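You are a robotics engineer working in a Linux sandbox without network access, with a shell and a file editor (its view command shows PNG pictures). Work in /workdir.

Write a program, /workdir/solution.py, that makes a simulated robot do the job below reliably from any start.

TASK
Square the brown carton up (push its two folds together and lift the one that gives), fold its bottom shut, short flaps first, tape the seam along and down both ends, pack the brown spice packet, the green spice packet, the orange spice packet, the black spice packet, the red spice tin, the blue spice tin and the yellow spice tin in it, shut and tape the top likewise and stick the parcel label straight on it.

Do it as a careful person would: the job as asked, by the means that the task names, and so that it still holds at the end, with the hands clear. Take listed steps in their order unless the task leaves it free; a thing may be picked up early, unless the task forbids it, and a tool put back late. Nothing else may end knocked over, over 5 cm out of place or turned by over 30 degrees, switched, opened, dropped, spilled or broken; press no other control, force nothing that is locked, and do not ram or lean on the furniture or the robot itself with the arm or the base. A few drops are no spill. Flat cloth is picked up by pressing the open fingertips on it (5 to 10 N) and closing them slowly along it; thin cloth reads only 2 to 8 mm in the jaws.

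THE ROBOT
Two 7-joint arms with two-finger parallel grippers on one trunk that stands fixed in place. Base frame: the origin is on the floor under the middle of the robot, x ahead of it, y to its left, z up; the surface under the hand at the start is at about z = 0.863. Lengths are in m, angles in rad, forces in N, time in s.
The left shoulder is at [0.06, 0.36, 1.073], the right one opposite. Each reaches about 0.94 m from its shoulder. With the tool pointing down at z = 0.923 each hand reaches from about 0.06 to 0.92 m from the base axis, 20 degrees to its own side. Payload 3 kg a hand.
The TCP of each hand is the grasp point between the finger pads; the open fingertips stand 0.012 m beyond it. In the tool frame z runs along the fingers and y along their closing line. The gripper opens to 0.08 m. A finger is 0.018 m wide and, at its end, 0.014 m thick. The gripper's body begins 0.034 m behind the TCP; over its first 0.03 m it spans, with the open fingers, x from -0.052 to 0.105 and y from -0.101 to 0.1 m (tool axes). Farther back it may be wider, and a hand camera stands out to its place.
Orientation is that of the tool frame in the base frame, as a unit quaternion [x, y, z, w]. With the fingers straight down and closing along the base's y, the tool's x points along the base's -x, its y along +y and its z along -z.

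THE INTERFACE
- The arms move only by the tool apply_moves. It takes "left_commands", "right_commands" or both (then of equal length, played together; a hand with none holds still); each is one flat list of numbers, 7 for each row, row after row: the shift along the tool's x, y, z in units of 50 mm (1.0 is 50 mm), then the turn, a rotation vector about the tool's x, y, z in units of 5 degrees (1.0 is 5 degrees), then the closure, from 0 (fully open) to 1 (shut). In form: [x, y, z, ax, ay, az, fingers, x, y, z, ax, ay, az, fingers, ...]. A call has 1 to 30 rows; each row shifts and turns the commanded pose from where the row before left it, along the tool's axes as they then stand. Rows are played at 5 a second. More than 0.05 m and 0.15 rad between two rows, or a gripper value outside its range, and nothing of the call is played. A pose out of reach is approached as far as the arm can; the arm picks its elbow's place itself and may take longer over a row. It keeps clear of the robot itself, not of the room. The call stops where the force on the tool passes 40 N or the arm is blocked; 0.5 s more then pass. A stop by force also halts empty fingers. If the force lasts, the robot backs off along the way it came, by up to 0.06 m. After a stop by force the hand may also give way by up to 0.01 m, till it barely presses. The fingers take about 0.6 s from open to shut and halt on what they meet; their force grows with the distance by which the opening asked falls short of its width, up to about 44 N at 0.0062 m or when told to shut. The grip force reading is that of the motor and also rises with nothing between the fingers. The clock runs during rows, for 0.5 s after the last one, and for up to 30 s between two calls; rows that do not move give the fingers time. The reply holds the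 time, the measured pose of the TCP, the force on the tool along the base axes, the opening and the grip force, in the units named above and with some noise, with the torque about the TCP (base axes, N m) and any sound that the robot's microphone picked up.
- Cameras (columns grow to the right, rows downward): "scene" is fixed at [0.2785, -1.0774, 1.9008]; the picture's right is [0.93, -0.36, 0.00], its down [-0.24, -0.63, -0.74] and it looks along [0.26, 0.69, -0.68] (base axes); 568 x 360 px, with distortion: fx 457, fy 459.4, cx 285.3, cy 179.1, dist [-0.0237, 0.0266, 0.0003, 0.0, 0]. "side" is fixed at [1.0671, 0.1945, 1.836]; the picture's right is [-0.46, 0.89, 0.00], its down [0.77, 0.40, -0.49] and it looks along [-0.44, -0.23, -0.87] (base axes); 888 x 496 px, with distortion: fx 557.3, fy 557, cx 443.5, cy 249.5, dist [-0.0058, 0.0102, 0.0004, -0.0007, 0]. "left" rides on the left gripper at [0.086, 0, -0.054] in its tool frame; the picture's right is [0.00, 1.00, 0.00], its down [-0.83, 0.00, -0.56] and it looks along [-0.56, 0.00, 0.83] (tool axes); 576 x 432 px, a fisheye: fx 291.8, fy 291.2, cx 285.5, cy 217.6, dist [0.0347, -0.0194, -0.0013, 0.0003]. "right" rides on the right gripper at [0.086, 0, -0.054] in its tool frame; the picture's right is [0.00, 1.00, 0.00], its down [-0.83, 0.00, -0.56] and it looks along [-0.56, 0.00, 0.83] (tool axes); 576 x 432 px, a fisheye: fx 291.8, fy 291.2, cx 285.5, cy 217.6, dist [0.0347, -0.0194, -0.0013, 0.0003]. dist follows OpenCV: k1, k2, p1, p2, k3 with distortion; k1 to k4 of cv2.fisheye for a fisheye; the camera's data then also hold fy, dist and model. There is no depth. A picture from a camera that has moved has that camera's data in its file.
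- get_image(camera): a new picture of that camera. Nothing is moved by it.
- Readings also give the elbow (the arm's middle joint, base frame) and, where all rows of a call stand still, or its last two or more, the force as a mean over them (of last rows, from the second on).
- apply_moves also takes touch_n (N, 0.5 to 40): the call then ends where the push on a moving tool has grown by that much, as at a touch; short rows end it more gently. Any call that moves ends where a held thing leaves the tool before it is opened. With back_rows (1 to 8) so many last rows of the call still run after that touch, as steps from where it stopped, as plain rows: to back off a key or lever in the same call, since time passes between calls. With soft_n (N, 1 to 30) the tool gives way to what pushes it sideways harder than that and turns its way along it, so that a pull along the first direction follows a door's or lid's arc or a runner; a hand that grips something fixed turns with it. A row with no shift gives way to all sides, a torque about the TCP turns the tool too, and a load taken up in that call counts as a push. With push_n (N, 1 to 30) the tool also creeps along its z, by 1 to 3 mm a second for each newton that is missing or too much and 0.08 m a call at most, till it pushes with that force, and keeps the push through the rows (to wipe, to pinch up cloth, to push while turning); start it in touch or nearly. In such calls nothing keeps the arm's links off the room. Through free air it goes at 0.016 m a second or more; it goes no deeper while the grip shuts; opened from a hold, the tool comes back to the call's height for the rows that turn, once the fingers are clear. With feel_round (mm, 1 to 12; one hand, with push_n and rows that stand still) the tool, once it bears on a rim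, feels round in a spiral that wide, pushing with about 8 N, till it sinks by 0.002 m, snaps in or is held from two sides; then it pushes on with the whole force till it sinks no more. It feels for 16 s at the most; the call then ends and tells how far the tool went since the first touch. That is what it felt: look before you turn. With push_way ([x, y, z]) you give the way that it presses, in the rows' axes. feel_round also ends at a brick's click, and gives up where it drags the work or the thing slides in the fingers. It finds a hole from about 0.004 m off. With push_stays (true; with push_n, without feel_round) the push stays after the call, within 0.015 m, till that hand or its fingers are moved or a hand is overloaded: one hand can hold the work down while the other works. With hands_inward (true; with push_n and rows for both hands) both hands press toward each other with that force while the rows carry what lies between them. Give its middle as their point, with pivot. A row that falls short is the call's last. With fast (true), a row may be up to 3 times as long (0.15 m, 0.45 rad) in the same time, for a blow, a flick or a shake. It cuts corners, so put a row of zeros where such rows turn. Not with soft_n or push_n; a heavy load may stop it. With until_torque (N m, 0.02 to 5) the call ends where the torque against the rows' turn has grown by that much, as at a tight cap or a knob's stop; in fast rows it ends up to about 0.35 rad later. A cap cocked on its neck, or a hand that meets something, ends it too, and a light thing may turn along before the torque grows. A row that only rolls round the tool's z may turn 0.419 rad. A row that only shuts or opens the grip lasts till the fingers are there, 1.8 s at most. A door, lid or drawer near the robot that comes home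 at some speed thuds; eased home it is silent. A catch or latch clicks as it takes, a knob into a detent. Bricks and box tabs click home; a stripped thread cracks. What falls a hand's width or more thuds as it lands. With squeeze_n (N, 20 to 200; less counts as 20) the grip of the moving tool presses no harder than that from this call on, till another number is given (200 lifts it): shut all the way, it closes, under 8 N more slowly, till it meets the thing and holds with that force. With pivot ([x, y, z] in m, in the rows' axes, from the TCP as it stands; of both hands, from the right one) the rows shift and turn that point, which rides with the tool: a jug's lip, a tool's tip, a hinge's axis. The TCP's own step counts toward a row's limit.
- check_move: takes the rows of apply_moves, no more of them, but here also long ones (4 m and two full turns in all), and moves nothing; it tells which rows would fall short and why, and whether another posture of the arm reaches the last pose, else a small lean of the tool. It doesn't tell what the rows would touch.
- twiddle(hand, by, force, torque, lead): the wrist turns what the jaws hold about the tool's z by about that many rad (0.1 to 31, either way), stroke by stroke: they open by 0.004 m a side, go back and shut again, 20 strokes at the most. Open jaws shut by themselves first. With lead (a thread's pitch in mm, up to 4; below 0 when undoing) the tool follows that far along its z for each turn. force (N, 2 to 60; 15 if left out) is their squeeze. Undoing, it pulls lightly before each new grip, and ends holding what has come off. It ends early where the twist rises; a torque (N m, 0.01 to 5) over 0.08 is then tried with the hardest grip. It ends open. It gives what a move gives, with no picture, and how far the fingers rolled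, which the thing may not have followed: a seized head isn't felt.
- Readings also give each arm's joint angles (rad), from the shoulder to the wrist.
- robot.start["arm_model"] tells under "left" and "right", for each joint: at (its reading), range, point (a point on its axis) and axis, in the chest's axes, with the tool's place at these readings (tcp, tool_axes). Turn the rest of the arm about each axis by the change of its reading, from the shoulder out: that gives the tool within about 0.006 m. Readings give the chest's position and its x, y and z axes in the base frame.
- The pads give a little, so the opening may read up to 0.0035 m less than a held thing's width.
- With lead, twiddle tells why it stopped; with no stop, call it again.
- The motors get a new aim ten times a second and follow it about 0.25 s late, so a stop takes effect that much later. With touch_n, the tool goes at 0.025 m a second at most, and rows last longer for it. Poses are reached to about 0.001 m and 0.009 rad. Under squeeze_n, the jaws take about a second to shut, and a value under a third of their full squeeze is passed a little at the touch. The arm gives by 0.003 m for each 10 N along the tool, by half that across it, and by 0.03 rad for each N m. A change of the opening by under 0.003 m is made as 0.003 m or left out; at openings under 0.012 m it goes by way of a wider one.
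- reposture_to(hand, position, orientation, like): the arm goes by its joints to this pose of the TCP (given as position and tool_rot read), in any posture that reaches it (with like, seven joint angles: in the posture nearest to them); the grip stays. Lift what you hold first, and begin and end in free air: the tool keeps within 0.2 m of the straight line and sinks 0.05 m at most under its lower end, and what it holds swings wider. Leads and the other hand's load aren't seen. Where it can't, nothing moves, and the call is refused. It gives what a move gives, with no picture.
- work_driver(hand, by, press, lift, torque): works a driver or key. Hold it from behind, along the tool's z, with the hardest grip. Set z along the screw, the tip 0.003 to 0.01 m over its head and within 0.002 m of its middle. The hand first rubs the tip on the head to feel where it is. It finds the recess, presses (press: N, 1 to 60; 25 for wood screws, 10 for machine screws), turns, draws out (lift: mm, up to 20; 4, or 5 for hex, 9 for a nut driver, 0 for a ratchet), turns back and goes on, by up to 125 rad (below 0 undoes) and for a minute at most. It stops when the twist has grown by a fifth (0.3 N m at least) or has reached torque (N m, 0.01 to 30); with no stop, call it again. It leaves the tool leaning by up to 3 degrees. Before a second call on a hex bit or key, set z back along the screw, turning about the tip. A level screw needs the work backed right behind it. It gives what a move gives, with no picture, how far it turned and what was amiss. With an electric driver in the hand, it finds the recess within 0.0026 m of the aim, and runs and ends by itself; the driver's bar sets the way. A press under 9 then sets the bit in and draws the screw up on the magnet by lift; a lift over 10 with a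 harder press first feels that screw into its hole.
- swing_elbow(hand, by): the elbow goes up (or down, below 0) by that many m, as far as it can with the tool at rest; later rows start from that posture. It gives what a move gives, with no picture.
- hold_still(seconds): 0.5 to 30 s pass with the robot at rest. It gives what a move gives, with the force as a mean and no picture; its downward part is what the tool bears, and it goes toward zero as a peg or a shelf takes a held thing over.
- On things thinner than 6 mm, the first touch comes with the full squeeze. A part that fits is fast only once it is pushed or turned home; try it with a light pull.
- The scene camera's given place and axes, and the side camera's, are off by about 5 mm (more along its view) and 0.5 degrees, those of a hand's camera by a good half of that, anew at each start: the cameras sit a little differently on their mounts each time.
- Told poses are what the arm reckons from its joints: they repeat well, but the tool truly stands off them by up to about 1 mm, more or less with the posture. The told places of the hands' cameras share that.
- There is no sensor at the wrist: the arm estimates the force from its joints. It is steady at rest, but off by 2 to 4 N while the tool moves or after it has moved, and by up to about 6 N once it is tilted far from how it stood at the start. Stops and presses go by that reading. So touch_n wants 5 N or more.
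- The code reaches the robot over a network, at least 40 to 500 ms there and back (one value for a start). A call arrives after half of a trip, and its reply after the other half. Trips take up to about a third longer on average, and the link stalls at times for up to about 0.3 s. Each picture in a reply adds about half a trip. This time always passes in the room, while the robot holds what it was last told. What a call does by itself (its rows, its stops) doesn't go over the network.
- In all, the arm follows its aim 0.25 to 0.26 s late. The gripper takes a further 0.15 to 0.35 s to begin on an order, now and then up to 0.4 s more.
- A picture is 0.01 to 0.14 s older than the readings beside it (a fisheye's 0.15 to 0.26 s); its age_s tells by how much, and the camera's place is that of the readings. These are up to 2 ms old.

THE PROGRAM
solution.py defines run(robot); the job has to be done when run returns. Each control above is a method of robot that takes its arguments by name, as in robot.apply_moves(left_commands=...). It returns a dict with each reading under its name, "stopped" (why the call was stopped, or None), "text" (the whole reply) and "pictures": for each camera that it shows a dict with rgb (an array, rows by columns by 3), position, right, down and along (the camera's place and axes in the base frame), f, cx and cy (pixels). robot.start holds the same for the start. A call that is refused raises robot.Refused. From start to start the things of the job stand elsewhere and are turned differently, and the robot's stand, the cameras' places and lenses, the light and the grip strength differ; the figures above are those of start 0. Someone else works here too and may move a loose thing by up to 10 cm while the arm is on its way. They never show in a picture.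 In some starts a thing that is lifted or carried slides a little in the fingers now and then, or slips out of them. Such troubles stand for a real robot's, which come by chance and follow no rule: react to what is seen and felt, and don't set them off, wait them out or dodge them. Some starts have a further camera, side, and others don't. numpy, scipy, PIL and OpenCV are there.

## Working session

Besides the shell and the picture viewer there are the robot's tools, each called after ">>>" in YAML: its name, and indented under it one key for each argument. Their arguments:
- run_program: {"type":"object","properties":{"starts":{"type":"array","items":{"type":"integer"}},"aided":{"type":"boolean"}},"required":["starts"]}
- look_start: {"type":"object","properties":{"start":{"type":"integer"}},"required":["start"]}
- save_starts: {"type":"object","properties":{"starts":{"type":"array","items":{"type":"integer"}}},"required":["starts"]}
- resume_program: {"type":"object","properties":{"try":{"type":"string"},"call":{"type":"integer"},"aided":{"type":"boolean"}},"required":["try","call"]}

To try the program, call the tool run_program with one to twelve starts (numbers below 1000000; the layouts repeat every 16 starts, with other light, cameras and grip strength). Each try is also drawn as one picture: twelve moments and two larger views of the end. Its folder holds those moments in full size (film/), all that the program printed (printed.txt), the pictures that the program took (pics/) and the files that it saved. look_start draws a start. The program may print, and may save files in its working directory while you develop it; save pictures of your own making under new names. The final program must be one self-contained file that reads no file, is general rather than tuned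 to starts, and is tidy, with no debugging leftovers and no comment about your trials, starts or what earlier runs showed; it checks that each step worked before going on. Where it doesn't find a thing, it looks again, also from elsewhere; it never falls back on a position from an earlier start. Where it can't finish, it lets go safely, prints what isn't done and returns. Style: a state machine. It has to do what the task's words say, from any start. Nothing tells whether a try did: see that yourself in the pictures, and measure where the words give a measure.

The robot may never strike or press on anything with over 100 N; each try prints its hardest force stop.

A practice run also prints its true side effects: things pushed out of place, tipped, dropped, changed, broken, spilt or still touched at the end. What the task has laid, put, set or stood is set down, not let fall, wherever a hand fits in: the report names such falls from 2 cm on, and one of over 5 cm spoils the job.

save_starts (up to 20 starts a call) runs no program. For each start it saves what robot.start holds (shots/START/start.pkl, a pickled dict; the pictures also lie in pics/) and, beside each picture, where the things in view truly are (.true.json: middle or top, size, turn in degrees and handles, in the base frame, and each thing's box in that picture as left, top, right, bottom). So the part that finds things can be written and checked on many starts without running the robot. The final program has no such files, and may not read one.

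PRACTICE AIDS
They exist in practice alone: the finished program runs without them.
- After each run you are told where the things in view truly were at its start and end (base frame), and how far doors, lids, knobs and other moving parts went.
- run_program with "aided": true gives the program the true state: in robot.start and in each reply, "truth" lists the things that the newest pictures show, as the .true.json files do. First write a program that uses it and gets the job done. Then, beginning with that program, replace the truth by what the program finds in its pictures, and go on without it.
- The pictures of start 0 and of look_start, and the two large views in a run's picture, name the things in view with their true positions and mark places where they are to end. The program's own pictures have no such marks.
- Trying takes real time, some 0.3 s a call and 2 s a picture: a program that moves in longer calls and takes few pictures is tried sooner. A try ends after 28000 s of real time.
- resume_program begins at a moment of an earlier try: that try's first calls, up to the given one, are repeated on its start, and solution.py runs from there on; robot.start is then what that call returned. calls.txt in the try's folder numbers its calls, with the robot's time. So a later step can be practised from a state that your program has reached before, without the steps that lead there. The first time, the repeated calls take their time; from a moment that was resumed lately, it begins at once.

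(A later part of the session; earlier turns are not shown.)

```bash
cd /workdir; cat dev/c_room.py; cat dev/sheet.py; cat dev/fv.py; cat dev/ov.py
```

```text
# ---------------------------------------------------------------- room to move

# The bulk of a thing: upright boxes with rounded corners, as (x0, x1, y0, y1, top, radius) in its own axes.
BULK = {
    **{name: [(-0.035, 0.035, -0.022, 0.022, 0.038, 0)] for name in ITEMS[:4]},
    **{name: [(-0.024, 0.024, -0.024, 0.024, 0.039, 0.024)] for name in TINS},
    "gun": [(-0.067, 0.09, -0.012, 0.012, 0.044, 0), (0.0785, 0.1845, -0.026, 0.08, 0.055, 0.053),
            (0.16, 0.25, -0.046, 0.004, 0.056, 0.012)],
    "feeder": [(-0.028, 0.08, -0.059, 0.059, 0.076, 0), (-0.057, 0.057, -0.038, 0.038, 0.076, 0)],
    "leaflet": [(h / 2 - 0.02, 0.19, -0.21, 0.21, h, 0) for h in np.linspace(0.038, 0.266, 7)],
    "flat": [(-0.206, 0.206, -0.1355, 0.1355, 0.01, 0)],
    "open": [(-0.127, 0.127, -0.092, 0.092, 0.192, 0)],
}


def distance(points, bulk, pose):
    """From each point to a thing of that bulk and pose; below zero inside it. Poses may be given as arrays."""
    c, s = np.cos(np.radians(pose[2])), np.sin(np.radians(pose[2]))
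    dx, dy = points[..., 0] - pose[0], points[..., 1] - pose[1]
    x, y, least = c * dx + s * dy, c * dy - s * dx, np.inf
    for x0, x1, y0, y1, top, radius in bulk:
        u, v = abs(x - (x0 + x1) / 2) - (x1 - x0) / 2 + radius, abs(y - (y0 + y1) / 2) - (y1 - y0) / 2 + radius
        beside = np.hypot(np.maximum(u, 0), np.maximum(v, 0)) + np.minimum(np.maximum(u, v), 0) - radius
        least = np.minimum(least, np.maximum(beside, points[..., 2] - TABLE - top))
    return least


def lattice(x0, x1, y0, y1, z0, z1, step=0.018):
    sides = [np.linspace(a, b, math.ceil((b - a) / step) + 1) for a, b in ((x0, x1), (y0, y1), (z0, z1))]
    return np.array(list(itertools.product(*sides)))


@functools.cache
def outline(name):
    points = np.vstack([lattice(*part[:4], 0, 0, 0.006) for part in BULK[name]])
    return points[abs(distance(points, BULK[name], (0, 0, 0))) < 0.003]


def rim(name, pose):
    """Points round the foot of a thing."""
    return placed(outline(name), pose)


PALM = np.vstack([lattice(-0.013, 0.013, -0.1, 0.1, -0.034, -0.034), lattice(-0.021, 0.021, -0.1, 0.1, -0.105, -0.06),
                  lattice(-0.052, -0.052, -0.016, 0.016, -0.085, -0.041), lattice(0.075, 0.105, -0.015, 0.015, -0.085, -0.047),
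                  *(drum(0, 0, 0.047, z, z - 0.025) for z in (-0.105, -0.155))])


def hand_points(hand, p, R, opening):
    """Points on a hand and on the wrist's housing, which stands out toward the shoulder."""
    fingers = [(x, k * (opening / 2 + y), z) for x in (-0.009, 0.009) for k in (-1, 1)
               for y, z in ((0, 0.012), (0.014, 0.012), (0.019, -0.012), (0.026, -0.03))]
    back = R.T @ (SHOULDER[hand] - p)
    housing = placed(lattice(0.05, 0.13, -0.13, 0.13, -0.16, -0.16, 0.03), (0, 0, heading(back))) - TABLE * Z
    return p + np.vstack([fingers, PALM, housing]) @ R.T


def spare_reach(hand, p, R):
    """How much farther the arm could stretch from this pose; below zero where it can't take it."""
    wrist = p - 0.21 * R[:, 2] - SHOULDER[hand]
    along = wrist @ R[:, 2]
    stretch = math.hypot(np.linalg.norm(wrist - along * R[:, 2]) - 0.088, along)
    turned = split(hand, p, R)[6] - easy_yaw(hand, p)
    return 0.72 - stretch if stretch > 0.2 and abs(turned) < 153 else -1.0


def in_reach(hand, p, R):
    return spare_reach(hand, p, R) > 0.012


def reachable(hand, p, R):
    """This position, drawn toward the shoulder as far as it takes to reach it."""
    way = unit((SHOULDER[hand] - p) * [1, 1, 0])
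    return next((p + back * way for back in np.arange(0, 0.3, 0.01) if in_reach(hand, p + back * way, R)), p)


# Where the arms do each part of the work with ease, as the carton's pose.
STAND_AT, SHUT_AT, PACK_AT = (0.5, 0.0, 90.0), (0.538, 0.02, 176.0), (0.52, -0.05, 143.0)
TURNING = [(-0.158, 0.158, -0.158, 0.158, 1, 0.158)]
SQUARING = [(-0.212, 0.212, -0.142, 0.142, 1, 0), (-0.24, 0.24, -0.046, 0.046, 1, 0)]
FIXED = ("gun", "feeder", "leaflet")
LANE_OFFSET = 0.012
GUN_GRIP, GUN_TOOL, ROLLER = np.array([0.067, 0.0, 0.025]), down(0, 13), np.array([0.2355, -0.032, 0.029])
# For each way that the gun may lie: places along its handle, and heights, at which it can be slid.
HANDLE = {"gun": [(x, 0.047) for x in (0.055, 0.035, 0, -0.04)], "gun upside down": [(x, 0.04) for x in (0.035, 0, -0.04)],
          **dict.fromkeys(HUB_SIDE, [(-0.045, 0.021)])}
ROLL_TOP = {"gun": (0.1315, 0.027, 0.055), "gun upside down": (0.1315, -0.027, 0.057), **dict.fromkeys(HUB_SIDE, (0.11, 0, 0.106))}


def gun_in_the_open(yaw):
    """The tape gun's pose in the middle of the free space between the carton and the label's feeder."""
    return np.array([0.49 - 0.09 * cosd(yaw), -0.3 - 0.09 * sind(yaw), yaw])


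class Room:
    """Where things stand on the table, and where that leaves space to work."""

    def __init__(self):
        self.at, self.form, self.corner = {}, {}, None

    def items(self):
        return [name for name in ITEMS if name in self.at]

    def is_round(self, name):
        return name in TINS and self.form[name] != "on its side"

    def rise(self, name):
        """How much higher than usual an item's top is."""
        return {**RAISED, "on its end": 0.032}.get(self.form[name], 0)

    def astray(self):
        """An item that lies on another or stands on its end, if there is one."""
        return next(filter(self.rise, self.items()), None)

    def is_under(self, name, others):
        """Whether one of the other items has fallen onto this one's place."""
        return name in self.items() and any(self.form[other] in RAISED and math.dist(self.at[other][:2], self.at[name][:2]) < 0.055
                                            for other in others)

    def on_table(self, points):
        """How far points lie within the table's near and left edges."""
        return -distance(points, [(0, 2, -2, 0, 1, 0)], self.corner)

    def region(self, name, form, unknown):
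        """The cells of the table in which a thing can lie that way, leaving aside the `unknown` things."""
        x, y, within = AREA[..., 0], AREA[..., 1], self.on_table(AREA)
        if form in RAISED:
            return np.any([distance(AREA, BULK[other], self.at[other]) < 0.035 for other in self.items() if other != name], axis=0)
        if name not in ITEMS:
            return (within > 0.04) & (x > (0.6 if name == "leaflet" else 0)) & (y < (-0.2 if name == "feeder" else 1))
        free = [distance(AREA, BULK[other], self.at[other]) > 0.01
                for other in (*FIXED, "open", *ITEMS) if other in self.at and other not in unknown]
        return np.all([within > 0.005, x < 1.02, y > -0.3, *free], axis=0)

    def clearance(self, points, **changes):
        """How near some points come to any thing; `changes` gives other poses for things, or None to leave them out."""
        return min(distance(points, BULK[name], pose).min() for name, pose in {**self.at, **changes}.items() if pose is not None)

    def space_for(self, p, R, opening, hand="left", **changes):
        """A hand's clearance as it comes along its fingers to this pose, or what is left of the arm's reach if that is less."""
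        spare = min(spare_reach(hand, p - back * R[:, 2], R) for back in (0, 0.08))
        if spare < 0:
            return spare
        points = np.vstack([hand_points(hand, p - back * R[:, 2], R, opening) for back in (0, 0.03)])
        return min(self.clearance(points, **changes), 2 * (points[:, 2].min() - TABLE), spare)

    def grasp(self, name, pose, for_packing, **changes):
        """The left hand's best pose and opening for taking an item, or None."""
        tin, best = self.is_round(name), (-np.inf, None)
        if for_packing:
            ways = itertools.product(range(0, 360, 15 if tin else 180), (0,), (0,), (0 if tin else LANE_OFFSET,))
        else:
            ways = itertools.product(range(0, 360, 15) if tin else (0, 25, 90, 155, 180, 205, 270, 335),
                                     sorted(range(-50, 51, 10), key=abs), (0, 10, -10),
                                     (0,) if name in TINS or self.form[name] == "on its end" else (0, 0.02, -0.02, 0.028, -0.028))
        for twist, pitch, roll, offset in ways:
            R, askew = down(pose[2] + twist, pitch) @ turn(X, roll), 0 if tin else abs(wrap(twist, 0, 180))
            opening = 0.066 if tin else 0.08 if askew else 0.062
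            height = self.rise(name) + (0.031 if for_packing or abs(pitch) > 40 else 0.026)
            p = placed((0, 0, height), pose) - offset * turn(Z, pose[2] + twist) @ X
            effort = abs(pitch) / 3000 + abs(roll) / 1000 + abs(offset) / 4 + (0.012 if askew else 0)
            effort += abs(wrap(pose[2] + twist - easy_yaw("left", p))) / 50000
            if 0.016 - effort > best[0] and not (askew and offset) and (in_reach("left", p, R) or not for_packing):
                space = self.space_for(p, R, opening, **{name: None, **changes})
                if space > 0.004 and min(space, 0.016) - effort > best[0]:
                    best = min(space, 0.016) - effort, (p, R, opening)
        return best[1]

    def is_free(self, name, path):
        """Whether the left hand can carry that item through these poses."""
        keys = [split("left", *pose) for pose in path]
        return all(self.space_for(*join(key), 0.05, **{name: None}) > 0.003 for a, b in zip(keys, keys[1:]) for key in np.linspace(a, b, 7))

    def first_to_shift(self, name):
        """The item itself, unless one is astray or a neighbour is all that keeps the hand from it."""
        name = self.astray() or name
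        others = [other for other in self.items() if other != name]
        if self.grasp(name, self.at[name], False):
            return name
        grasp = self.grasp(name, self.at[name], False, **dict.fromkeys(others))
        if grasp is None:
            return name
        return min(others, key=lambda other: distance(hand_points("left", *grasp), BULK[other], self.at[other]).min())

    def pressing(self, hand, name, top):
        """Poses with the shut fingertips on that point of a thing, the best first."""
        tips, poses = block(-0.009, 0.009, -0.014, 0.014, 0.012, 0.012), []
        for yaw, pitch, roll in itertools.product(range(0, 360, 20), (-14, 0, 14), range(-40, 41, 10)):
            R = down(yaw, pitch) @ turn(X, roll)
            corners = tips @ R.T
            p = placed(top, self.at[name]) - corners[corners[:, 2] < corners[:, 2].min() + 0.001].mean(0)
            if (space := self.space_for(p, R, 0, hand, **{name: None})) > 0.004:
                poses.append((min(space, 0.02) - (abs(roll) + abs(pitch)) / 1e4, p, R))
        return [pose[1:] for pose in sorted(poses, key=lambda pose: -pose[0])]

    def dragging(self, name):
        """For an item that can't be grasped: a pose with the shut fingertips on its top, and a shift after which it can be."""
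        pose, poses = self.at[name], self.pressing("left", name, (0, 0, 0.039 + self.rise(name)))[:10]
        for length, way in itertools.product((0.09, 0.05), heading([0.55, 0.3] - pose[:2]) + np.array([0, 25, -25, 50, -50, 75, -75])):
            steps = np.linspace(0.3, 1, 4)[:, None] * length * (turn(Z, way) @ X)
            free = all(self.clearance(rim(name, pose + step), **{name: None}) > 0.003 for step in steps)
            if free and self.grasp(name, pose + steps[-1], False):
                for p, R in poses:
                    if all(self.space_for(p + step, R, 0, **{name: None}) > 0.002 for step in steps):
                        return p, R, steps[-1]
        return None

    def making_way(self, name):
        """A pose of the open carton that leaves the hand clearly more room at this item, or None."""
        start, rims = self.at["open"], {other: rim(other, pose) for other, pose in self.at.items() if other != "open"}
        best = (distance(rims[name], BULK["open"], start).min() + 0.015, None)
        for shift in itertools.product(np.arange(-0.08, 0.081, 0.01), np.arange(-0.08, 0.081, 0.01), (-15, 0, 15)):
            path = np.linspace(start, np.add(PACK_AT, shift), 6)
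            gain = min(distance(rims[name], BULK["open"], path[-1]).min(), 0.085) - 0.1 * np.linalg.norm((path[-1] - start) * [1, 1, 0.002])
            if gain > best[0] and self.on_table(rim("open", path[-1])).min() > 0.02:
                gaps = [distance(points[:, None], BULK["open"], path.T).min(0) for points in rims.values()]
                if all(gap.min() > min(gap[0], 0.01) - 0.002 for gap in gaps):
                    best = gain, path[-1]
        return best[1]

    @staticmethod
    def leeway(points, path):
        """How far some points keep from the flat carton on this path, and from the work that follows."""
        turning = min(distance(points, TURNING, at).min() for at in (STAND_AT, SHUT_AT, PACK_AT))
        if path is None:
            return turning
        return min(turning, distance(points, SQUARING, path[-1]).min(), distance(points[:, None], BULK["flat"], path.T).min() - 0.008)

    def parking(self, name, grasp, path):
        """A pose out of the way at which an item so grasped can be set down and later taken up, and the hand's pose for it.

        One that stood on its end is set down leaning past its balance."""
        old, drop, spots = self.at[name], RAISED.get(self.form[name], 0), []
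        held = grasp[1] @ turn(Y, -45 * (self.form[name] == "on its end"))
        for x, y, yaw in itertools.product(np.arange(0.29, 0.74, 0.02), np.arange(0.11, 0.52, 0.02),
                                           (0,) if self.is_round(name) else (0, 45, 90, 135)):
            points = rim(name, (x, y, yaw))
            space = min(self.clearance(points, **{name: None, "flat": None}), self.leeway(points, path) + 0.02, self.on_table(points).min())
            if space > 0.015 and self.leeway(points, path) > 0.008 and math.dist((x, y), old[:2]) > 0.04:
                spots.append((min(space, 0.045) - 0.02 * math.dist((x, y), old[:2]), (x, y, yaw)))
        for _, (x, y, yaw) in sorted(spots, reverse=True):
            if self.grasp(name, (x, y, yaw), True, open=self.at.get("open", PACK_AT), flat=None):
                for twist in sorted(wrap(yaw - old[2] + np.arange(0, 360, 30 if self.is_round(name) else 180)), key=abs):
                    p, R = turn(Z, twist) @ (grasp[0] - [*old[:2], drop]) + [x, y, 0], turn(Z, twist) @ held
                    outward = R[:, 2] @ unit((p - SHOULDER["left"]) * [1, 1, 0])
                    if outward < 0.55 and self.space_for(p, R, grasp[2], **{name: None}) > 0.008:
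                        return np.array([x, y, yaw]), p, R
        return None

    def can_take_gun(self, pose, space=0.003):
        hands = [hand_points("right", placed(GUN_GRIP + ahead * X, pose), turn(Z, pose[2]) @ GUN_TOOL, 0.05)
                 for ahead in (-0.015, -0.005, 0.005)]
        return self.clearance(np.vstack(hands), gun=None, open=None) > space

    def gun_stand(self, home):
        """The pose nearest to the tape gun's own at which the right hand has room to take it."""
        shifts = sorted(itertools.product(np.arange(-0.1, 0.05, 0.01), np.arange(-0.1, 0.1, 0.01), (0,)), key=np.linalg.norm)
        return next((pose for pose in home + shifts if all(self.can_take_gun(pose + 0.006 * k * Y, 0.008) for k in (-1, 0, 1))
                     and self.clearance(rim("gun", pose), gun=None) > 0.005 and self.leeway(rim("gun", pose), None) > 0), home)

    def gun_rim(self, pose):
        return placed(outline("gun") * [1, -1 if self.form["gun"] == "gun upside down" else 1, 1], pose)

    def gun_slide(self, goal):
        """The right hand's poses for sliding the tape gun there by its handle, if that can be done. Wide turns are made in the open."""
        start = self.at["gun"]
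        yaws = np.linspace(start[2], wrap(goal[2], start[2]), 8)
        turning = [gun_in_the_open(yaw) for yaw in yaws] if np.ptp(yaws) > 25 else []
        poses, best = [*turning, (*goal[:2], yaws[-1])], (-np.inf, None)
        poses = [*np.linspace(start, poses[0], 5, endpoint=False), *poses]
        if min(distance(self.gun_rim(pose), BULK["open"], self.at["open"]).min() for pose in poses[1:]) < 0:
            return None
        for (x, height), twist in itertools.product(HANDLE[self.form["gun"]], (0, 180)):
            steps = [(placed((x, 0, height), pose), down(pose[2] + twist)) for pose in poses]
            spaces = [self.clearance(hand_points("right", *step, 0.05), gun=None) for step in steps]
            free = np.cumprod([in_reach("right", *step) and space > -0.002 for step, space in zip(steps, spaces)])
            if free[5]:
                best = max(best, (min(*spaces, 0.004) + 0.01 * free.mean() + x / 100, steps[:free.sum()]), key=lambda b: b[0])
        return best[1]

    def gun_dragging(self):
        """A pose with the right hand's shut fingertips on the tape gun's roll, and a shift that takes it toward the open."""
        pose, top, best = self.at["gun"], ROLL_TOP[self.form["gun"]], (-np.inf, None)
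        way = placed((0.54, -0.32, top[2]), (0, 0, 0)) - placed(top, pose)
        for length, angle in itertools.product((0.04, 0.1, 0.17, 0.24), range(-90, 91, 15)):
            steps = np.linspace(0.2, 1, 5)[:, None] * length * (turn(Z, angle) @ unit(way))
            rims = [self.gun_rim(pose + step) for step in steps]
            rubbing = sum(max(0.01 - self.clearance(points, gun=None), 0) for points in rims)
            gain = -np.linalg.norm(way - steps[-1]) - 3 * rubbing + 3 * min(self.on_table(rims[-1]).min(), 0)
            best = max(best, (gain, steps), key=lambda b: b[0])
        for p, R in self.pressing("right", "gun", top):
            if all(self.space_for(p + step, R, 0, "right", gun=None) > 0.002 for step in best[1]):
                return p, R, best[1][-1]
        return None

    def righting_place(self):
        """The pose in the open, turned no more than it need be, at which the fallen tape gun can be laid the right way up."""
        yaw = self.at["gun"][2]
        if self.form["gun"] in HUB_SIDE:
            poses = [gun_in_the_open(yaw + twist) for twist in sorted(range(-180, 180, 10), key=abs)]
            return next((pose for pose in poses if all(self.gun_tipping(pose + twist * Z) for twist in (-10, 0, 10))), poses[0])
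        return gun_in_the_open(wrap(0, yaw, 180))

    def gun_tipping(self, pose):
        """The right hand's poses for tipping the tape gun by its roll onto its plate, if there is room for that."""
        k = HUB_SIDE[self.form["gun"]]
        edge, top = placed((0.11, -k * 0.027, 0), pose), placed((0.11, 0, 0.095), pose)
        turns = [turn(turn(Z, pose[2]) @ X, k * angle) for angle in range(0, 51, 10)]
        steps = [(edge + Q @ (top - edge), Q @ down(pose[2])) for Q in turns]
        steps.append((steps[-1][0] - 0.08 * steps[-1][1][:, 2], steps[-1][1]))
        fall = placed(lattice(0.05, 0.24, -0.19, 0, 0.02, 0.02) * [1, k, 1], pose)
        points = np.vstack([fall, *(hand_points("right", *step, 0.08) for step in steps)])
        free = min(self.clearance(points, gun=None), self.on_table(fall).min()) > 0.005
        return steps if free and all(in_reach("right", *step) for step in steps) else None

    def squaring_room(self, pose):
        """The least space between the fixed things and the carton or the right hand while it is squared there."""
        e = turn(Z, pose[2]) @ X
        hands = [hand_points("right", placed((x, 0, 0.015), pose), turn(np.cross(Z, e), -6) @ tool(-Z, e), 0.05) for x in (0.205, 0.226)]
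        return min(distance(np.vstack([*hands, rim("flat", pose)]), BULK[name], self.at[name]).min() for name in FIXED)

    def ready(self, pose):
        """Whether the flat carton can be squared where it lies."""
        return 0.575 < pose[0] < 0.64 and -0.12 < pose[1] < 0.1 and -109 < pose[2] < -78 and self.squaring_room(pose) > 0.006

    def slide_path(self):
        """The flat carton's way to a pose at which it can be squared, clear of the fixed things and of most items."""
        start, t = self.at["flat"], np.linspace(0, 1, 15)[:, None]
        if self.ready(start):
            return start[None]
        fixed = np.vstack([rim(name, self.at[name]) for name in FIXED])[::2, None]
        rims = [rim(name, self.at[name])[::2] for name in self.items()]
        wanted = np.minimum(distance(fixed, BULK["flat"], start).min() - 0.002 + 0.08 * t[:, 0], 0.018)
        best = (np.inf, None)
        for goal in itertools.product((0.59, 0.61, 0.625), np.arange(-0.1, 0.09, 0.02), (-103, -94, -85)):
            if self.squaring_room(goal) > 0.016:
                lost = [self.leeway(r, np.array([goal])) < 0.008 for r in rims]
                for bow in itertools.product((0, -0.03, 0.03, -0.06), (0, 0.03, -0.03, 0.06), (0,)):
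                    path = start + (goal - start) * np.hstack([t, t, t * t * (3 - 2 * t)]) + np.sin(np.pi * t) ** 0.7 * bow
                    cost = 3 * np.linalg.norm(np.diff(path * [1, 1, 0.002], axis=0), axis=1).sum() + abs(goal[1])
                    if cost + sum(lost) < best[0] and (distance(fixed, BULK["flat"], path.T).min(0) >= wanted).all():
                        cost += sum(gone or self.leeway(r, path) < 0.008 for r, gone in zip(rims, lost))
                        best = min(best, (cost, path), key=lambda b: b[0])
        return best[1]
"sheet.py RUN cols width name... -> v/m.png"
import sys,glob,os
from PIL import Image, ImageDraw
d=glob.glob('/workdir/runs/%s*'%sys.argv[1])[0]; cols,w=int(sys.argv[2]),int(sys.argv[3])
files=[glob.glob('%s/pics/%s*.png'%(d,n))[0] if not os.path.exists(n) else n for n in sys.argv[4:]]
ims=[Image.open(f).convert('RGB') for f in files]; h=int(w*0.75)
S=Image.new('RGB',(w*cols,h*((len(ims)+cols-1)//cols)))
for i,(f,im) in enumerate(zip(files,ims)):
    im=im.resize((w,int(w*im.height/im.width))); ImageDraw.Draw(im).text((4,4),os.path.basename(f),fill=(255,0,0)); S.paste(im,(i%cols*w,i//cols*h))
S.save('/workdir/v/m.png')
"""views from a final run's pics (no mounts)"""
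exec(open('/workdir/dev/ov.py').read())
import json
def fviews(run,names,opening=0.08):
    d=run_dir(run); out=[]
    for n in names:
        f=sorted(glob.glob('%s/pics/%s*.png'%(d,n)))[0]; p=json.load(open(f[:-4]+'.json')); p['rgb']=np.array(Image.open(f).convert('RGB'))
        p['position']=np.array(p['position']); out.append(View(p,'left' if 'left' in f else 'right',opening,np.zeros(6)))
    return out
def crops(views,p,half=40,scale=4):
    ims=[]
    for v in views:
        u=pix(v,np.array(p))[0].astype(int); im=cv2.copyMakeBorder(v.picture['rgb'],300,300,300,300,0)[max(u[1]+300-half,0):u[1]+300+half,max(u[0]+300-half,0):u[0]+300+half]
        ims.append(cv2.resize(im,(2*half*scale,)*2,interpolation=cv2.INTER_CUBIC) if im.size else np.zeros((2*half*scale,)*2+(3,),np.uint8))
    return ims
"""helpers: views from a run's shots, overlays"""
exec(open('/workdir/dev/lib.py').read())
import data,pickle,os
from PIL import Image
def run_dir(n): return sorted(glob.glob('/workdir/runs/%s*'%n))[0]
def mounts_of(d): return pickle.load(open((d if os.path.exists(d+'/states.pkl') else run_dir('054'))+'/states.pkl','rb'))[-1]['job']['mounts']
def views_of(run,ns):
    d=run_dir(run); M=mounts_of(d); S={s['n']:s for s in data.shots(d)}
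    return [View(data.pic(S[n]),S[n]['hand'],S[n]['opening'],M[S[n]['hand']]) for n in ns]
def pix(v,P):
    x,y,z=((np.atleast_2d(P)-v.eye)@v.axes.T).T; c=v.picture; r=np.maximum(np.hypot(x,y),1e-9); a=np.arctan2(r,z); s=a*np.polyval([*c['dist'][::-1],1],a*a)/r
    return np.c_[x*s*c['f']+c['cx'],y*s*c['fy']+c['cy']]
def draw(v,parts=(),pose=None,like=None,pts=None):
    im=np.ascontiguousarray(v.picture['rgb'] if like is None else np.uint8(np.dstack([v.likeness(like)*255]*3)))
    im=im.copy()
    for col,c in parts:
        P=placed(c,pose); ahead=P.mean(0)-v.eye; pl=tool(ahead,v.axes[0])[:,:2]; R=P-v.eye; f=R@pl/(R@ahead)[:,None]
        H=P[cv2.convexHull(np.float32(f),returnPoints=False)[:,0]]
        for a,b in zip(H,np.roll(H,-1,0)):
            for u in pix(v,np.linspace(a,b,25)): cv2.circle(im,(int(round(u[0])),int(round(u[1]))),0,(255,0,255),-1)
    if pts is not None:
        for u in pix(v,pts): cv2.circle(im,(int(round(u[0])),int(round(u[1]))),1,(0,255,255),-1)
    return im[::-1,::-1]
def sheet(ims,cols,scale=1,out='/workdir/v/m.png'):
    h,w=ims[0].shape[:2]; ims=list(ims)+[np.zeros_like(ims[0])]*(-len(ims)%cols)
    W=np.vstack([np.hstack(ims[i:i+cols]) for i in range(0,len(ims),cols)])
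    Image.fromarray(W).resize((int(W.shape[1]*scale),int(W.shape[0]*scale)),Image.LANCZOS).save(out)
def wall(run,n=None,pose=(0.5375,0.018,170),h=0.187,k=-1,hand='left'):
    d=run_dir(run); n=n or [s['n'] for s in data.shots(d) if s['hand']==hand][-1]
    v,=views_of(run,[n]); b=Box(pose,h); v.hidden[:]=False
    P=b.at(k*0.1235,0,0)+np.arange(-0.1,0.1,0.0005)[None,:,None]*b.s+np.arange(0.02,-0.12,-0.0005)[:,None,None]*Z
    im=np.dstack([np.nan_to_num(v.sample(np.float32(v.picture['rgb'][...,c]),P)) for c in range(3)]).astype(np.uint8).copy()
    for u in np.arange(0,0.11,0.02): cv2.line(im,(0,int((u+0.02)/0.0005)),(30,int((u+0.02)/0.0005)),(0,0,0)); cv2.putText(im,'%d'%round(u*1000),(32,int((u+0.02)/0.0005)+4),0,0.4,(0,0,0))
    return im
```

```bash
cd /workdir; sed -n 1,470p dev/d_job.py
```

```text
# ---------------------------------------------------------------- poses of the hands at the carton

# The height of the upper long creases: bottom up on the open top flaps, and upright on the shut bottom.
CREASE = {"bottom": 0.187, "top": 0.103}


class Box:
    """The standing carton. Its seam runs along d, toward the left hand's end; s points to the left hand's side."""

    def __init__(self, pose, height):
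        self.pose, self.height = np.array(pose, float), height
        self.d = turn(Z, pose[2]) @ X
        self.s = np.cross(self.d, Z)

    def at(self, along, across, up):
        """A point measured from the middle of the opening."""
        return placed((along, -across, self.height + up), self.pose)

    def stands_at(self, goal, slack=1.5):
        return math.dist(self.pose[:2], goal[:2]) < 0.01 * slack and abs(self.pose[2] - goal[2]) < 3 * slack

    def pinch(self, k, up):
        """Fingers astride the upper edge of a short flap. Each hand keeps to its own side, so that the arms don't meet."""
        return self.at(k * HALF_L, k * 0.02, FLAP - 0.004 + up), tool(-Z * cosd(10) - k * self.s * sind(10), k * self.s)

    def short_flap(self, k, inside, up):
        """Open hand at one end, with its inner fingertip that far inside the wall and over the crease."""
        tilt = 0 if k > 0 else np.interp(up, [0.05, 0.1], [0, 14])
        R = tool(-Z * cosd(tilt) + k * self.d * sind(tilt), k * self.s)
        inward = R[:, 1] * np.sign(R[:, 1] @ (-k * self.d))
        return self.at(k * (HALF_L - inside), 0, up - 0.0035) - 0.047 * inward - 0.012 * R[:, 2], R, 0.08

    def long_flap(self, k, inside, up, along=0.0):
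        """Open hand at one side, with both fingertips that far inside the wall and over the crease."""
        R = tool(-Z * cosd(30) - k * self.s * sind(30), k * self.s)
        return self.at(along, k * (HALF_W - inside), up) - R @ [-0.009, 0, 0.012], R, 0.08

    def corner(self, k, end, gap, up):
        """Open fingers astride an upright edge, that far from its two walls."""
        outward = unit(end * self.d + k * self.s)
        return self.at(end * 0.1215, k * HALF_W, up + 0.012) + (1.414 * gap - 0.031) * outward, tool(-Z, outward), 0.08

    def astride(self, up, opening):
        """One fingertip on each long flap, near the left hand's end of the seam."""
        R = tool(-Z * cosd(20) - self.d * sind(20), self.d)
        return self.at(0.075, 0, up) - R @ [0.009, 0, 0.012], R, opening

    def roller(self, along, up, lean, across=0.0):
        """The hand that has the gun's roller there, with the handle leading by `lean`."""
        ex, ey = -Z * cosd(lean) - self.d * sind(lean), -self.d * cosd(lean) + Z * sind(lean)
        G = np.column_stack([ex, ey, np.cross(ex, ey)])
        return self.at(along, across, up) + G @ (GUN_GRIP - ROLLER), G @ GUN_TOOL

    def gun_aside(self, along, height):
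        """The hand on the right of the carton, that high over the table, with the gun on its edge and level."""
        return self.at(along, -0.27, height - self.height), self.roller(0, 0, 90)[1]

    def ends(self):
        """Places from which each hand's camera sees one end wall and the top."""
        return {h: (self.at(0.225 * k, 0.2 * k, 0.15), self.pose[2] + 35 + 90 * k, 45) for h, k in SIDE.items()}

    def tape_seen(self, near, far):
        """Every 2 cm up one end, along the seam and down the other: how much stronger or glossier the colour is there than beside it."""
        def gain(view, along, up):
            across = np.array([[self.at(along, s, up) for s in row]
                               for row in ((-0.012, -0.004, 0.004, 0.012), (-0.05, -0.04, 0.04, 0.05))])
            on, beside = view.sample(view.saturation + np.log(view.value + 0.02) / 2, across).mean(1)
            return np.nan_to_num(on - beside)
        return ([gain(far, -0.1235, up) for up in (-0.03, -0.012)] + [gain(near, 0.1235, up) for up in (-0.012, -0.03)]
                + [max(gain(view, along, 0.003) for view in (far, near)) for along in np.linspace(-0.11, 0.11, 12)])

    def flank(self, k, gap, height, roll, tilt):
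        """Open fingertips against a long wall, at that height over the table."""
        R = tool(-k * self.s, turn(self.s, roll) @ -Z) @ turn(Y, tilt)
        return self.at(0, k * (0.089 + gap + 0.009 * abs(sind(tilt))), height - self.height) - 0.012 * R[:, 2], R, 0.08

    def inside(self, lane, along, height):
        """The hand within the carton, in one of the two lanes that its camera leaves it. Leaning gets it farther along."""
        tilt = np.interp(along, [-0.022, -0.016, 0.016, 0.028], [-4, 0, 0, 15])
        return self.at(along, lane * 0.027, height - self.height), tool(-Z * cosd(tilt) + self.d * sind(tilt), -lane * self.s)


def camera_pose(eye, yaw, pitch):
    """The hand's pose for a camera at `eye` whose clear view is centred that far from straight down."""
    R = down(yaw, pitch - 20)
    return eye - R @ [0.086, 0, -0.054], R


def above(hand, p, R, height):
    """The pose at that height over the table that is nearest to this one."""
    return reachable(hand, np.array([*p[:2], TABLE + height]), R), R


def eased(R):
    """These axes with 25 degrees of lean at most: a hand in line with its forearm would spin the wrist as it travels."""
    lean = math.degrees(math.acos(min(-R[2, 2], 1)))
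    return turn(np.cross(R[:, 2], -Z), lean - 25) @ R if lean > 25 else R


def pinching(tip, way, pitch):
    """A hand whose fingertips meet there, one over the other, pointing along `way` and down."""
    R = tool(way * cosd(pitch) - Z * sind(pitch), np.cross(way, Z))
    return tip - 0.012 * R[:, 2], R


# ---------------------------------------------------------------- the job

TASK = ("square the carton up", "fold the bottom shut", "tape the bottom", *(f"pack the {name} item" for name in ITEMS),
        "fold the top shut", "tape the top", "stick the label on straight", "see that the tape gun is in its place")
MOST_ATTEMPTS, MOST_VISITS = 12, 36
# Places of the cameras, each as (eye, yaw, pitch).
LOOKOUTS = [
    {"left": ((0.40, 0.24, 1.33), 0, 3), "right": ((0.40, -0.28, 1.33), 0, 3)},
    {"left": ((0.62, 0.20, 1.29), 0, 22), "right": ((0.58, -0.40, 1.29), 0, 16)},
    {"left": ((0.55, 0.36, 1.29), -100, 11), "right": ((0.55, -0.42, 1.29), 100, 11)},
    {"left": ((0.72, 0.42, 1.25), -60, 12), "right": ((0.50, -0.58, 1.27), 20, 20)},
]
BESIDE = {"left": ((0.53, 0.31, 1.33), -90, 42), "right": ((0.53, -0.31, 1.33), 90, 42)}
# The agreement from which a shape counts as seen.
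SEEN = 0.14
# The tape gun is heavy, so it travels low, by way of this place over the bare table.
GATE = np.array([0.5, -0.32, TABLE + 0.11])
# The places in each lane in turn: the end that an item goes to, and how far from the middle its inner side is pushed.
SLOTS = {1: [(-1, 0.07), (1, 0.073), (1, 0.029)], -1: [(-1, 0.066), (1, 0.066)]}


class Job:
    """The state machine. Each state is a method that returns the next state's name, or raises Trouble."""

    def __init__(self, robot):
        self.robot, self.arms, self.room = robot, Arms(robot), Room()
        self.state, self.side, self.attempt = "survey", "bottom", 0
        self.done, self.packed, self.lifted = set(), set(), set()
        self.mounts, self.views = dict.fromkeys(HANDS, np.zeros(6)), []
        self.path = self.tube = self.box = self.gun_home = self.put_back = None
        self.slots = {lane: list(slots) for lane, slots in SLOTS.items()}

    def run(self):
        visits = collections.Counter()
        while self.state != "done":
            step = self.state, self.side, len(self.packed)
            visits[step] += 1
            if self.attempt >= MOST_ATTEMPTS or visits[step] > MOST_VISITS:
                break
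            try:
                self.state, self.attempt = getattr(self, self.state)(), 0
            except (Trouble, self.robot.Refused) as trouble:
                print(f"{self.state}: {trouble}")
                self.attempt += 1
                self.let_go()
        if left_over := [step for step in TASK if step not in self.done]:
            print("Not done: " + "; ".join(left_over) + ".")

    def let_go(self):
        """Sets down what the hands hold, and draws them clear."""
        arms = self.arms

        def back_off(hand):
            p, R = arms.aim[hand]
            back = p - 0.04 * R[:, 2]
            arms.move(**{hand: [(None, None, min(arms.opening(hand) + 0.015, 0.08))] * 3 + [(back,)]}, speed=0.06)

        def rise(hand):
            p, R = arms.aim[hand]
            arms.move(**{hand: [above(hand, p, R, max(p[2] - TABLE, 0.28))]})

        def untangle(hand):
            p = arms.aim[hand][0]
            if arms.at_joint_end(hand):
                arms.reposture(hand, *above(hand, p, down(easy_yaw(hand, p)), 0.35))

        def attempt(action, *hands):
            arms.aim = {h: arms.pose(h) for h in HANDS}
            with contextlib.suppress(Trouble, self.robot.Refused):
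                action(*hands)

        for action in (self.put_back, self.put_back, arms.lower):
            if arms.loaded:
                attempt(action)
        arms.loaded = ()
        for action, hand in itertools.product((back_off, rise, untangle), HANDS):
            attempt(action, hand)

    def both(self, path, **options):
        return self.arms.move(**{h: path(k) for h, k in SIDE.items()}, **options)

    # ------------------------------------------------------------ looking

    def view(self, hand):
        picture = self.robot.get_image(camera=hand)["pictures"][hand]
        return View(picture, hand, self.arms.opening(hand), self.mounts[hand])

    def look(self, places):
        self.arms.travel(**{h: [(*camera_pose(*place), 0.08)] for h, place in places.items()})
        views = [self.view(h) for h in places]
        for h in places:
            self.arms.unwind(h)
        return views

    def find(self, views, names, least=SEEN):
        """Notes where these things are, and returns those that the views don't show.

        Of two items that fit one place, the likelier has it. One that another has fallen onto need not show."""
        room, missing = self.room, list(names)
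        for view in views:
            view.screen = room.at.get("open")

        def best_fit(name):
            return likeliest(views, name, [(form, parts, room.region(name, form, missing)) for form, parts in forms(name).items()
                                           if form == name or name in self.lifted])

        for group in ([name for name in names if name not in ITEMS], [name for name in names if name in ITEMS]):
            for name, (pose, score, form) in sorted({name: best_fit(name) for name in group}.items(), key=lambda fit: -fit[1][1]):
                known = [other for other in room.items() if other not in missing]
                if room.is_under(name, known):
                    missing.remove(name)
                    continue
                if any(math.dist(pose[:2], room.at[other][:2]) < 0.03 for other in known):
                    pose, score, form = best_fit(name)
                if score > least * (1 if name in ITEMS else 1.3):
                    room.at[name], room.form[name] = pose, form
                    missing.remove(name)
        return missing

    def find_again(self, hand, names):
        """Looks for these things with one hand's camera, and at last with the other's too. Repeated trouble calls for more views."""
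        self.views = views = []
        for places in [{hand: places[hand]} for places in LOOKOUTS] + LOOKOUTS[:2]:
            views += self.look(places)
            if len(views) >= (4 if self.attempt > 1 else 2) and not (names := self.find(views, names)):
                return
        raise Trouble("can't find: " + ", ".join(names))

    def confirm(self, hand, name, within, least=1.7 * SEEN):
        """Measures a thing anew from where the hand is."""
        pose, score = refine([self.view(hand)], forms(name)[self.room.form[name]], self.room.at[name])
        if score < least or math.dist(pose[:2], self.room.at[name][:2]) > within:
            raise Trouble(f"not where it was: {name}")
        return pose

    def find_carton(self, shapes, near, first=BESIDE):
        """The pose of the carton and the key of the shape that fits it best."""
        self.views = views = []
        for places in (first, LOOKOUTS[0]):
            views += self.look(places)
            fits = [(*refine(views, shape, np.array(near, float), 0.03), key) for key, shape in shapes.items()]
            if max(fit[1] for fit in fits) < 2 * SEEN:
                where = np.linalg.norm(AREA[..., :2] - near[:2], axis=-1) < 0.2
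                fits += [(*search(views, shape, near[2] + np.arange(-81, 91, 9), where), key) for key, shape in shapes.items()]
            pose, score, key = max(fits, key=lambda fit: fit[1])
            if score > 1.5 * SEEN:
                return pose, key
        raise Trouble("can't find the carton")

    def find_box(self, *angles, first=BESIDE):
        """Measures the standing carton anew, and returns the one of these angles that its long flaps are nearest to."""
        height = CREASE[self.side]
        pose, angle = self.find_carton({angle: standing(height, angle) for angle in angles}, np.array([*self.box.pose, 0]), first)
        self.box, self.room.at["open"] = Box(pose[:3], height), pose[:3]
        return angle

    def survey(self):
        """Measures the cameras' mounts, the table and all things on it."""
        room, views = self.room, []
        for places in LOOKOUTS:
            views += self.look(places)
            if len(views) < 6:
                continue
            self.mounts = find_mounts(views)
            room.corner = table_corner(views)
            missing = self.find(views, ("flat", *FIXED, *ITEMS))
            if not missing:
                room.at["flat"], self.gun_home = slotted_end(views, room.at["flat"]), room.at["gun"]
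                return "clear"
        raise Trouble("can't find: " + ", ".join(missing))

    # ------------------------------------------------------------ handling items

    def pick(self, name, for_packing):
        """Takes an item up with the left hand, and returns the grasp."""
        arms, room = self.arms, self.room
        p, R, opening = room.grasp(name, room.at[name], for_packing)
        if arms.aim["left"][0][2] < TABLE + 0.28:
            arms.move(left=[above("left", *arms.aim["left"], 0.3)])
        arms.unwind("left")
        arms.travel(left=[(*above("left", p - 0.1 * R[:, 2], R, 0.25), opening), (p - 0.08 * R[:, 2],)])
        arms.raise_elbow("left")
        pose = self.confirm("left", name, 0.025)
        twist = turn(Z, 0 if room.is_round(name) else wrap(pose[2] - room.at[name][2], 0, 180))
        p, R = twist @ (p - [*room.at[name][:2], 0]) + [*pose[:2], 0], twist @ R
        room.at[name] = np.array([*pose[:2], room.at[name][2] + heading(twist @ X)])
        arms.aim["left"] = arms.pose("left")
        arms.move(left=[(p - 0.07 * R[:, 2], R), (p - 0.04 * R[:, 2],)])
        if arms.move(left=[(p,)], touch_n=8):
            raise Trouble(f"the hand met something on its way to the {name} item")
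        if not self.attempt:  # In the hand's shadow an item may not show at all.
            self.confirm("left", name, 0.015, 0.7 * SEEN)
        arms.shut("left", newtons=20)
        arms.check_grip("left", 0.03)
        self.lifted.add(name)
        arms.loaded, self.put_back = ("left",), functools.partial(self.set_down, p, R, opening)
        arms.move(left=[(p - 0.08 * R[:, 2],)], speed=0.08)
        return p, R, opening

    def set_down(self, p, R, opening):
        """Carries the held item to that pose of the hand."""
        arms, (start, held) = self.arms, self.arms.aim["left"]
        arms.check_grip("left", 0.03)
        height = p[2] - TABLE + (0.224 if "open" in self.room.at else np.interp(R[2, 2], [-0.9, -0.6], [0.079, 0.1]))
        hover = p - 0.08 * R[:, 2]
        way = [(start, held), (0.3 * start + 0.7 * hover, eased(held)), (hover, eased(R)), (hover, R)]
        arms.travel(left=[*(above("left", *pose, height) for pose in way), (hover,), (p - 0.03 * R[:, 2],)])
        arms.move(left=[(p + 0.001 * Z,)], touch_n=8)
        arms.loaded = ()
        arms.move(left=[(None, None, opening)] * 4 + [(hover,), above("left", hover, R, 0.25)])

    def park(self, name, path=None):
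        """Sets an item out of the way, or first shifts whatever keeps the hand from it."""
        room = self.room
        name = room.first_to_shift(name)
        grasp = room.grasp(name, room.at[name], False)
        if grasp and room.parking(name, grasp, path):
            grasp = self.pick(name, False)
            pose, p, R = room.parking(name, grasp, path) or (room.at[name], *grasp[:2])
            self.set_down(p, R, grasp[2])
            room.at[name] = pose
            if not room.rise(name):
                return
        elif "open" in room.at and (aside := room.making_way(name)) is not None:
            self.carry(aside)
        else:
            self.drag("left", name, room.dragging(name))
        self.find_again("left", [name])

    def drag(self, hand, name, plan):
        """Draws a thing under the fingertips to where it can be grasped."""
        if plan is None:
            raise Trouble(f"there is no room to shift: {name}")
        arms, (p, R, shift) = self.arms, plan
        arms.travel(**{hand: [(*above(hand, p - 0.1 * R[:, 2], R, 0.3), 0.0), (p - 0.08 * R[:, 2],), (p - 0.02 * R[:, 2] + 0.008 * Z,)]})
        arms.trim(hand)
        if arms.move(**{hand: [(p + 0.008 * Z,), (p - 0.012 * Z,)]}, speed=0.015, touch_n=5):
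            p = arms.aim[hand][0]
            arms.move(**{hand: [(), (), (p + shift,)]}, speed=0.045, push_n=7 if name in ITEMS else 12, push_way=(R.T @ -Z).tolist())
        arms.move(**{hand: [(arms.aim[hand][0] + 0.02 * Z - 0.04 * R[:, 2],)]})
        arms.move(**{hand: [above(hand, *arms.aim[hand], 0.3)]})

    # ------------------------------------------------------------ from the flat carton to the standing one

    def clear(self):
        """Shifts one item that is in the way of the work, or that could not be packed from where it lies."""
        room = self.room
        if self.attempt:
            self.find_again("left", ITEMS)
        self.path = room.slide_path()
        if self.path is None:
            raise Trouble("there is no room to square the carton")
        for name in ITEMS:
            alone = {**dict.fromkeys(ITEMS), "flat": None, "open": PACK_AT}
            in_the_way = room.leeway(rim(name, room.at[name]), self.path) < (0.008 if len(self.path) > 1 else 0)
            if room.astray() or in_the_way or not room.grasp(name, room.at[name], True, **alone):
                self.park(name, self.path)
                return "clear"
        return "slide" if len(self.path) > 1 else "square"

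    def find_flat(self):
        self.room.at["flat"] = self.find_carton({0: SHAPES["flat"]}, self.room.at["flat"])[0]
        return self.room.at["flat"]

    def slide(self):
        """Draws the flat carton along its path under two fingertips. Small circles on the way let it turn with them."""
        arms, start = self.arms, self.room.at["flat"]
        if math.dist(self.find_flat()[:2], start[:2]) > 0.008:
            return "clear"
        yaw = wrap(self.path[:, 2].mean() + 90, 70, 180) - self.path[:, 2].mean()
        poses = np.vstack([self.path[0], *(np.linspace(a, b, 2 + int(max(abs(b - a) / [0.007, 0.007, 1])))[1:]
                                           for a, b in zip(self.path, self.path[1:]))])
        circles = [min(0.007, 0.002 * i, 0.002 * (len(poses) - 1 - i)) * turn(Z, 72 * i) @ X for i in range(len(poses))]
        steps = [(placed((0, 0, 0.0255), pose) + circle, down(pose[2] + yaw)) for pose, circle in zip(poses, circles)]
        arms.travel(right=[(steps[0][0] + 0.15 * Z, steps[0][1], 0.08), (steps[0][0] + 0.02 * Z,)])
        if not arms.move(right=[(steps[0][0] - 0.012 * Z,)], touch_n=6):
            raise Trouble("the hand did not meet the flat carton")
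        level = (arms.aim["right"][0][2] - steps[0][0][2]) * Z
        arms.move(right=[()] * 3 + [(p + level, R) for p, R in steps[1:]] + [()] * 2, speed=0.1, push_n=10)
        arms.move(right=[(arms.aim["right"][0] + 0.15 * Z,)])
        self.room.at["flat"] = self.path[-1]
        self.find_flat()
        return "clear"

    def square(self):
        """Pushes the two folds together and lifts the one that gives, then bends the creases so that it stays open."""
        arms, flat = self.arms, self.find_flat()
        if not self.room.ready(flat):
            return "clear"
        e = turn(Z, flat[2]) @ X
        middle, across = placed((-0.0045, 0, 0), flat), np.cross(Z, e)

        def folds(angle, bite, up=0.0):
            """The hands at the folds for that angle of the walls. Late on, the left fold is lifted to leave its hand room."""
            lift, lean, early = (np.interp(angle, (2, 47, 62, 80, 100, 128), values) for values in
                                 ((0, 0.003, 0.018, 0.05, 0.082, 0.118), (0, 0, 12, 21, 33, 52), (1, 1, 0.5, 0, 0, 0)))
            rock = math.degrees(math.asin(lift / 0.2395))
            left = (0.0375 - 0.2395 * cosd(rock) - 0.012 * cosd(lean) + bite) * e
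            left[2] = max(lift + 0.0035 - 0.012 * sind(lean), 0.0135 + min(lift, 0.0015) + 0.009 * sind(lean))
            right = (0.0495 + 0.171 * cosd(angle - rock) - 0.0054 * early - bite) * e
            right[2] = 0.0015 + 0.171 * sind(angle - rock) + 0.008 * early
            return {"left": (middle + left + up * Z, turn(across, -lean) @ tool(-Z, -e), 0.05),
                    "right": (middle + right + up * Z, turn(across, -6 * early) @ tool(-Z, e), 0.05)}

        arms.travel(**{h: [folds(2, -0.012, up)[h] for up in (0.18, 0.05)] for h in HANDS})
        arms.trim(*HANDS)
        if arms.sweep(folds, [(2, -0.012, 0.05), (2, -0.012, 0)], touch_n=10):
            raise Trouble("a hand met something beside the carton")
        arms.sweep(folds, [(2, -0.012)] + [(2, 0.007)] * 4, speed=0.02)
        squeeze = (arms.force("right") - arms.force("left")) @ e / 2
        if squeeze < 4:
            raise Trouble("the hands are not at the folds")
        bite = 0.007 + (min(25 + 3 * self.attempt, 31) - squeeze) / 2000
        arms.sweep(folds, [(2, 0.007), (2, bite), (2, bite), (5, bite)], speed=0.008)
        arms.sweep(folds, [(5, bite), (9, bite), (14, 0.85 * bite), (21, 0.6 * bite), (28, 0.35 * bite), (47, 0.001)], speed=0.025)
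        arms.sweep(folds, [(47, 0.001), (62, 0), (80, 0), (100, 0), (128, 0)], speed=0.04)
        arms.wait(5)
        arms.sweep(folds, [(128, 0), (100, 0), (84, 0)], speed=0.04)
        (left, _), (right, _) = arms.aim["left"], arms.aim["right"]
        arms.move(right=[(right + 0.03 * e + 0.02 * Z,), (right + 0.03 * e + 0.1 * Z,)],
                  left=[(left - 0.015 * e,), (left - 0.05 * e + 0.02 * Z,)], speed=0.05)
        arms.move(left=[(left - 0.06 * e + 0.22 * Z,)])
        if self.find_tube([*(middle - 0.082 * e)[:2], flat[2]]) < 30:
            raise Trouble("the carton did not open")
        del self.room.at["flat"]
        self.done.add("square the carton up")
        return "stand"

    def find_tube(self, near):
        """Measures the lying carton anew, and returns the angle of its narrow walls."""
        self.tube, angle = self.find_carton({angle: lying_tube(angle) for angle in (2, *range(35, 100, 7))}, np.array(near))
        return angle

    def stand(self):
        """Takes the lying carton by its two short bottom flaps and stands it on its top."""
        arms, angle = self.arms, self.find_tube(self.tube)
        e = turn(Z, self.tube[2]) @ X
        bottom, middle = np.cross(e, Z), placed((0, 0, 0.089), self.tube)
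        R = tool(-bottom - Z, Z)

        def flap(k, angle, back=0.0, up=0.0):
            return middle - k * 0.1215 * e + 0.12 * (e * cosd(angle) + Z * sind(angle)) + (up - 0.0855) * Z + (0.1255 + back) * bottom, R

        def carrying(t, gap):
            Q = turn(Z, t * wrap(STAND_AT[2] - 180 - self.tube[2])) @ turn(e, -90 * t)
            centre = middle + t * (np.array([*STAND_AT[:2], 0]) - middle)
            centre[2] = TABLE + 0.1355 * sind(90 * t) + 0.089 * cosd(90 * t) + gap
            return {h: (centre + Q @ (flap(k, 90)[0] - middle), Q @ R) for h, k in SIDE.items()}

        arms.travel(**{h: [(flap(k, angle, 0.02, 0.24)[0] - k * 0.05 * e, tool(-Z, -bottom), 0.08),
                           flap(k, angle, 0.04, 0.1), flap(k, angle, 0.035, 0.02)] for h, k in SIDE.items()})
        arms.trim(*HANDS)
        self.both(lambda k: [flap(k, angle), (None, None, 0.02), (*flap(k, 90), 0.008)], speed=0.05)
        arms.shut(*HANDS)
        if min(arms.opening(h) for h in HANDS) < 0.0015:
            raise Trouble("a flap is not in the fingers")
        arms.loaded, self.put_back = HANDS, arms.lower
        arms.sweep(carrying, [(0, 0), (0, 0.045), (0.7, 0.045), (1, 0.025)], speed=0.08, spin=0.4)
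        arms.sweep(carrying, [(1, 0.025), (1, 0.002)], speed=0.03)
        arms.loaded = ()
        self.both(lambda k: [(None, None, 0.06)] * 3)
        arms.move(**{h: [(arms.aim[h][0] + [0, 0, 0.045],), (arms.aim[h][0] + [-0.04, 0.03 * k, 0.08], tool(-Z, X))]
                     for h, k in SIDE.items()})
```

```bash
cd /workdir; python3 dev/sheet.py 115_start95 3 576 002_left 006_left 009_left 014_left 022_left 024_left 029_left 037_left 039_left; ls runs/115_start95 runs/115_start95/film
```

```text
runs/115_start95:
calls.txt
film
film.png
pics
printed.txt
solution.py

runs/115_start95/film:
00_0s.png
01_33s.png
02_60s.png
03_83s.png
04_112s.png
05_141s.png
06_169s.png
07_205s.png
08_255s.png
09_312s.png
10_369s.png
11_428s.png
```

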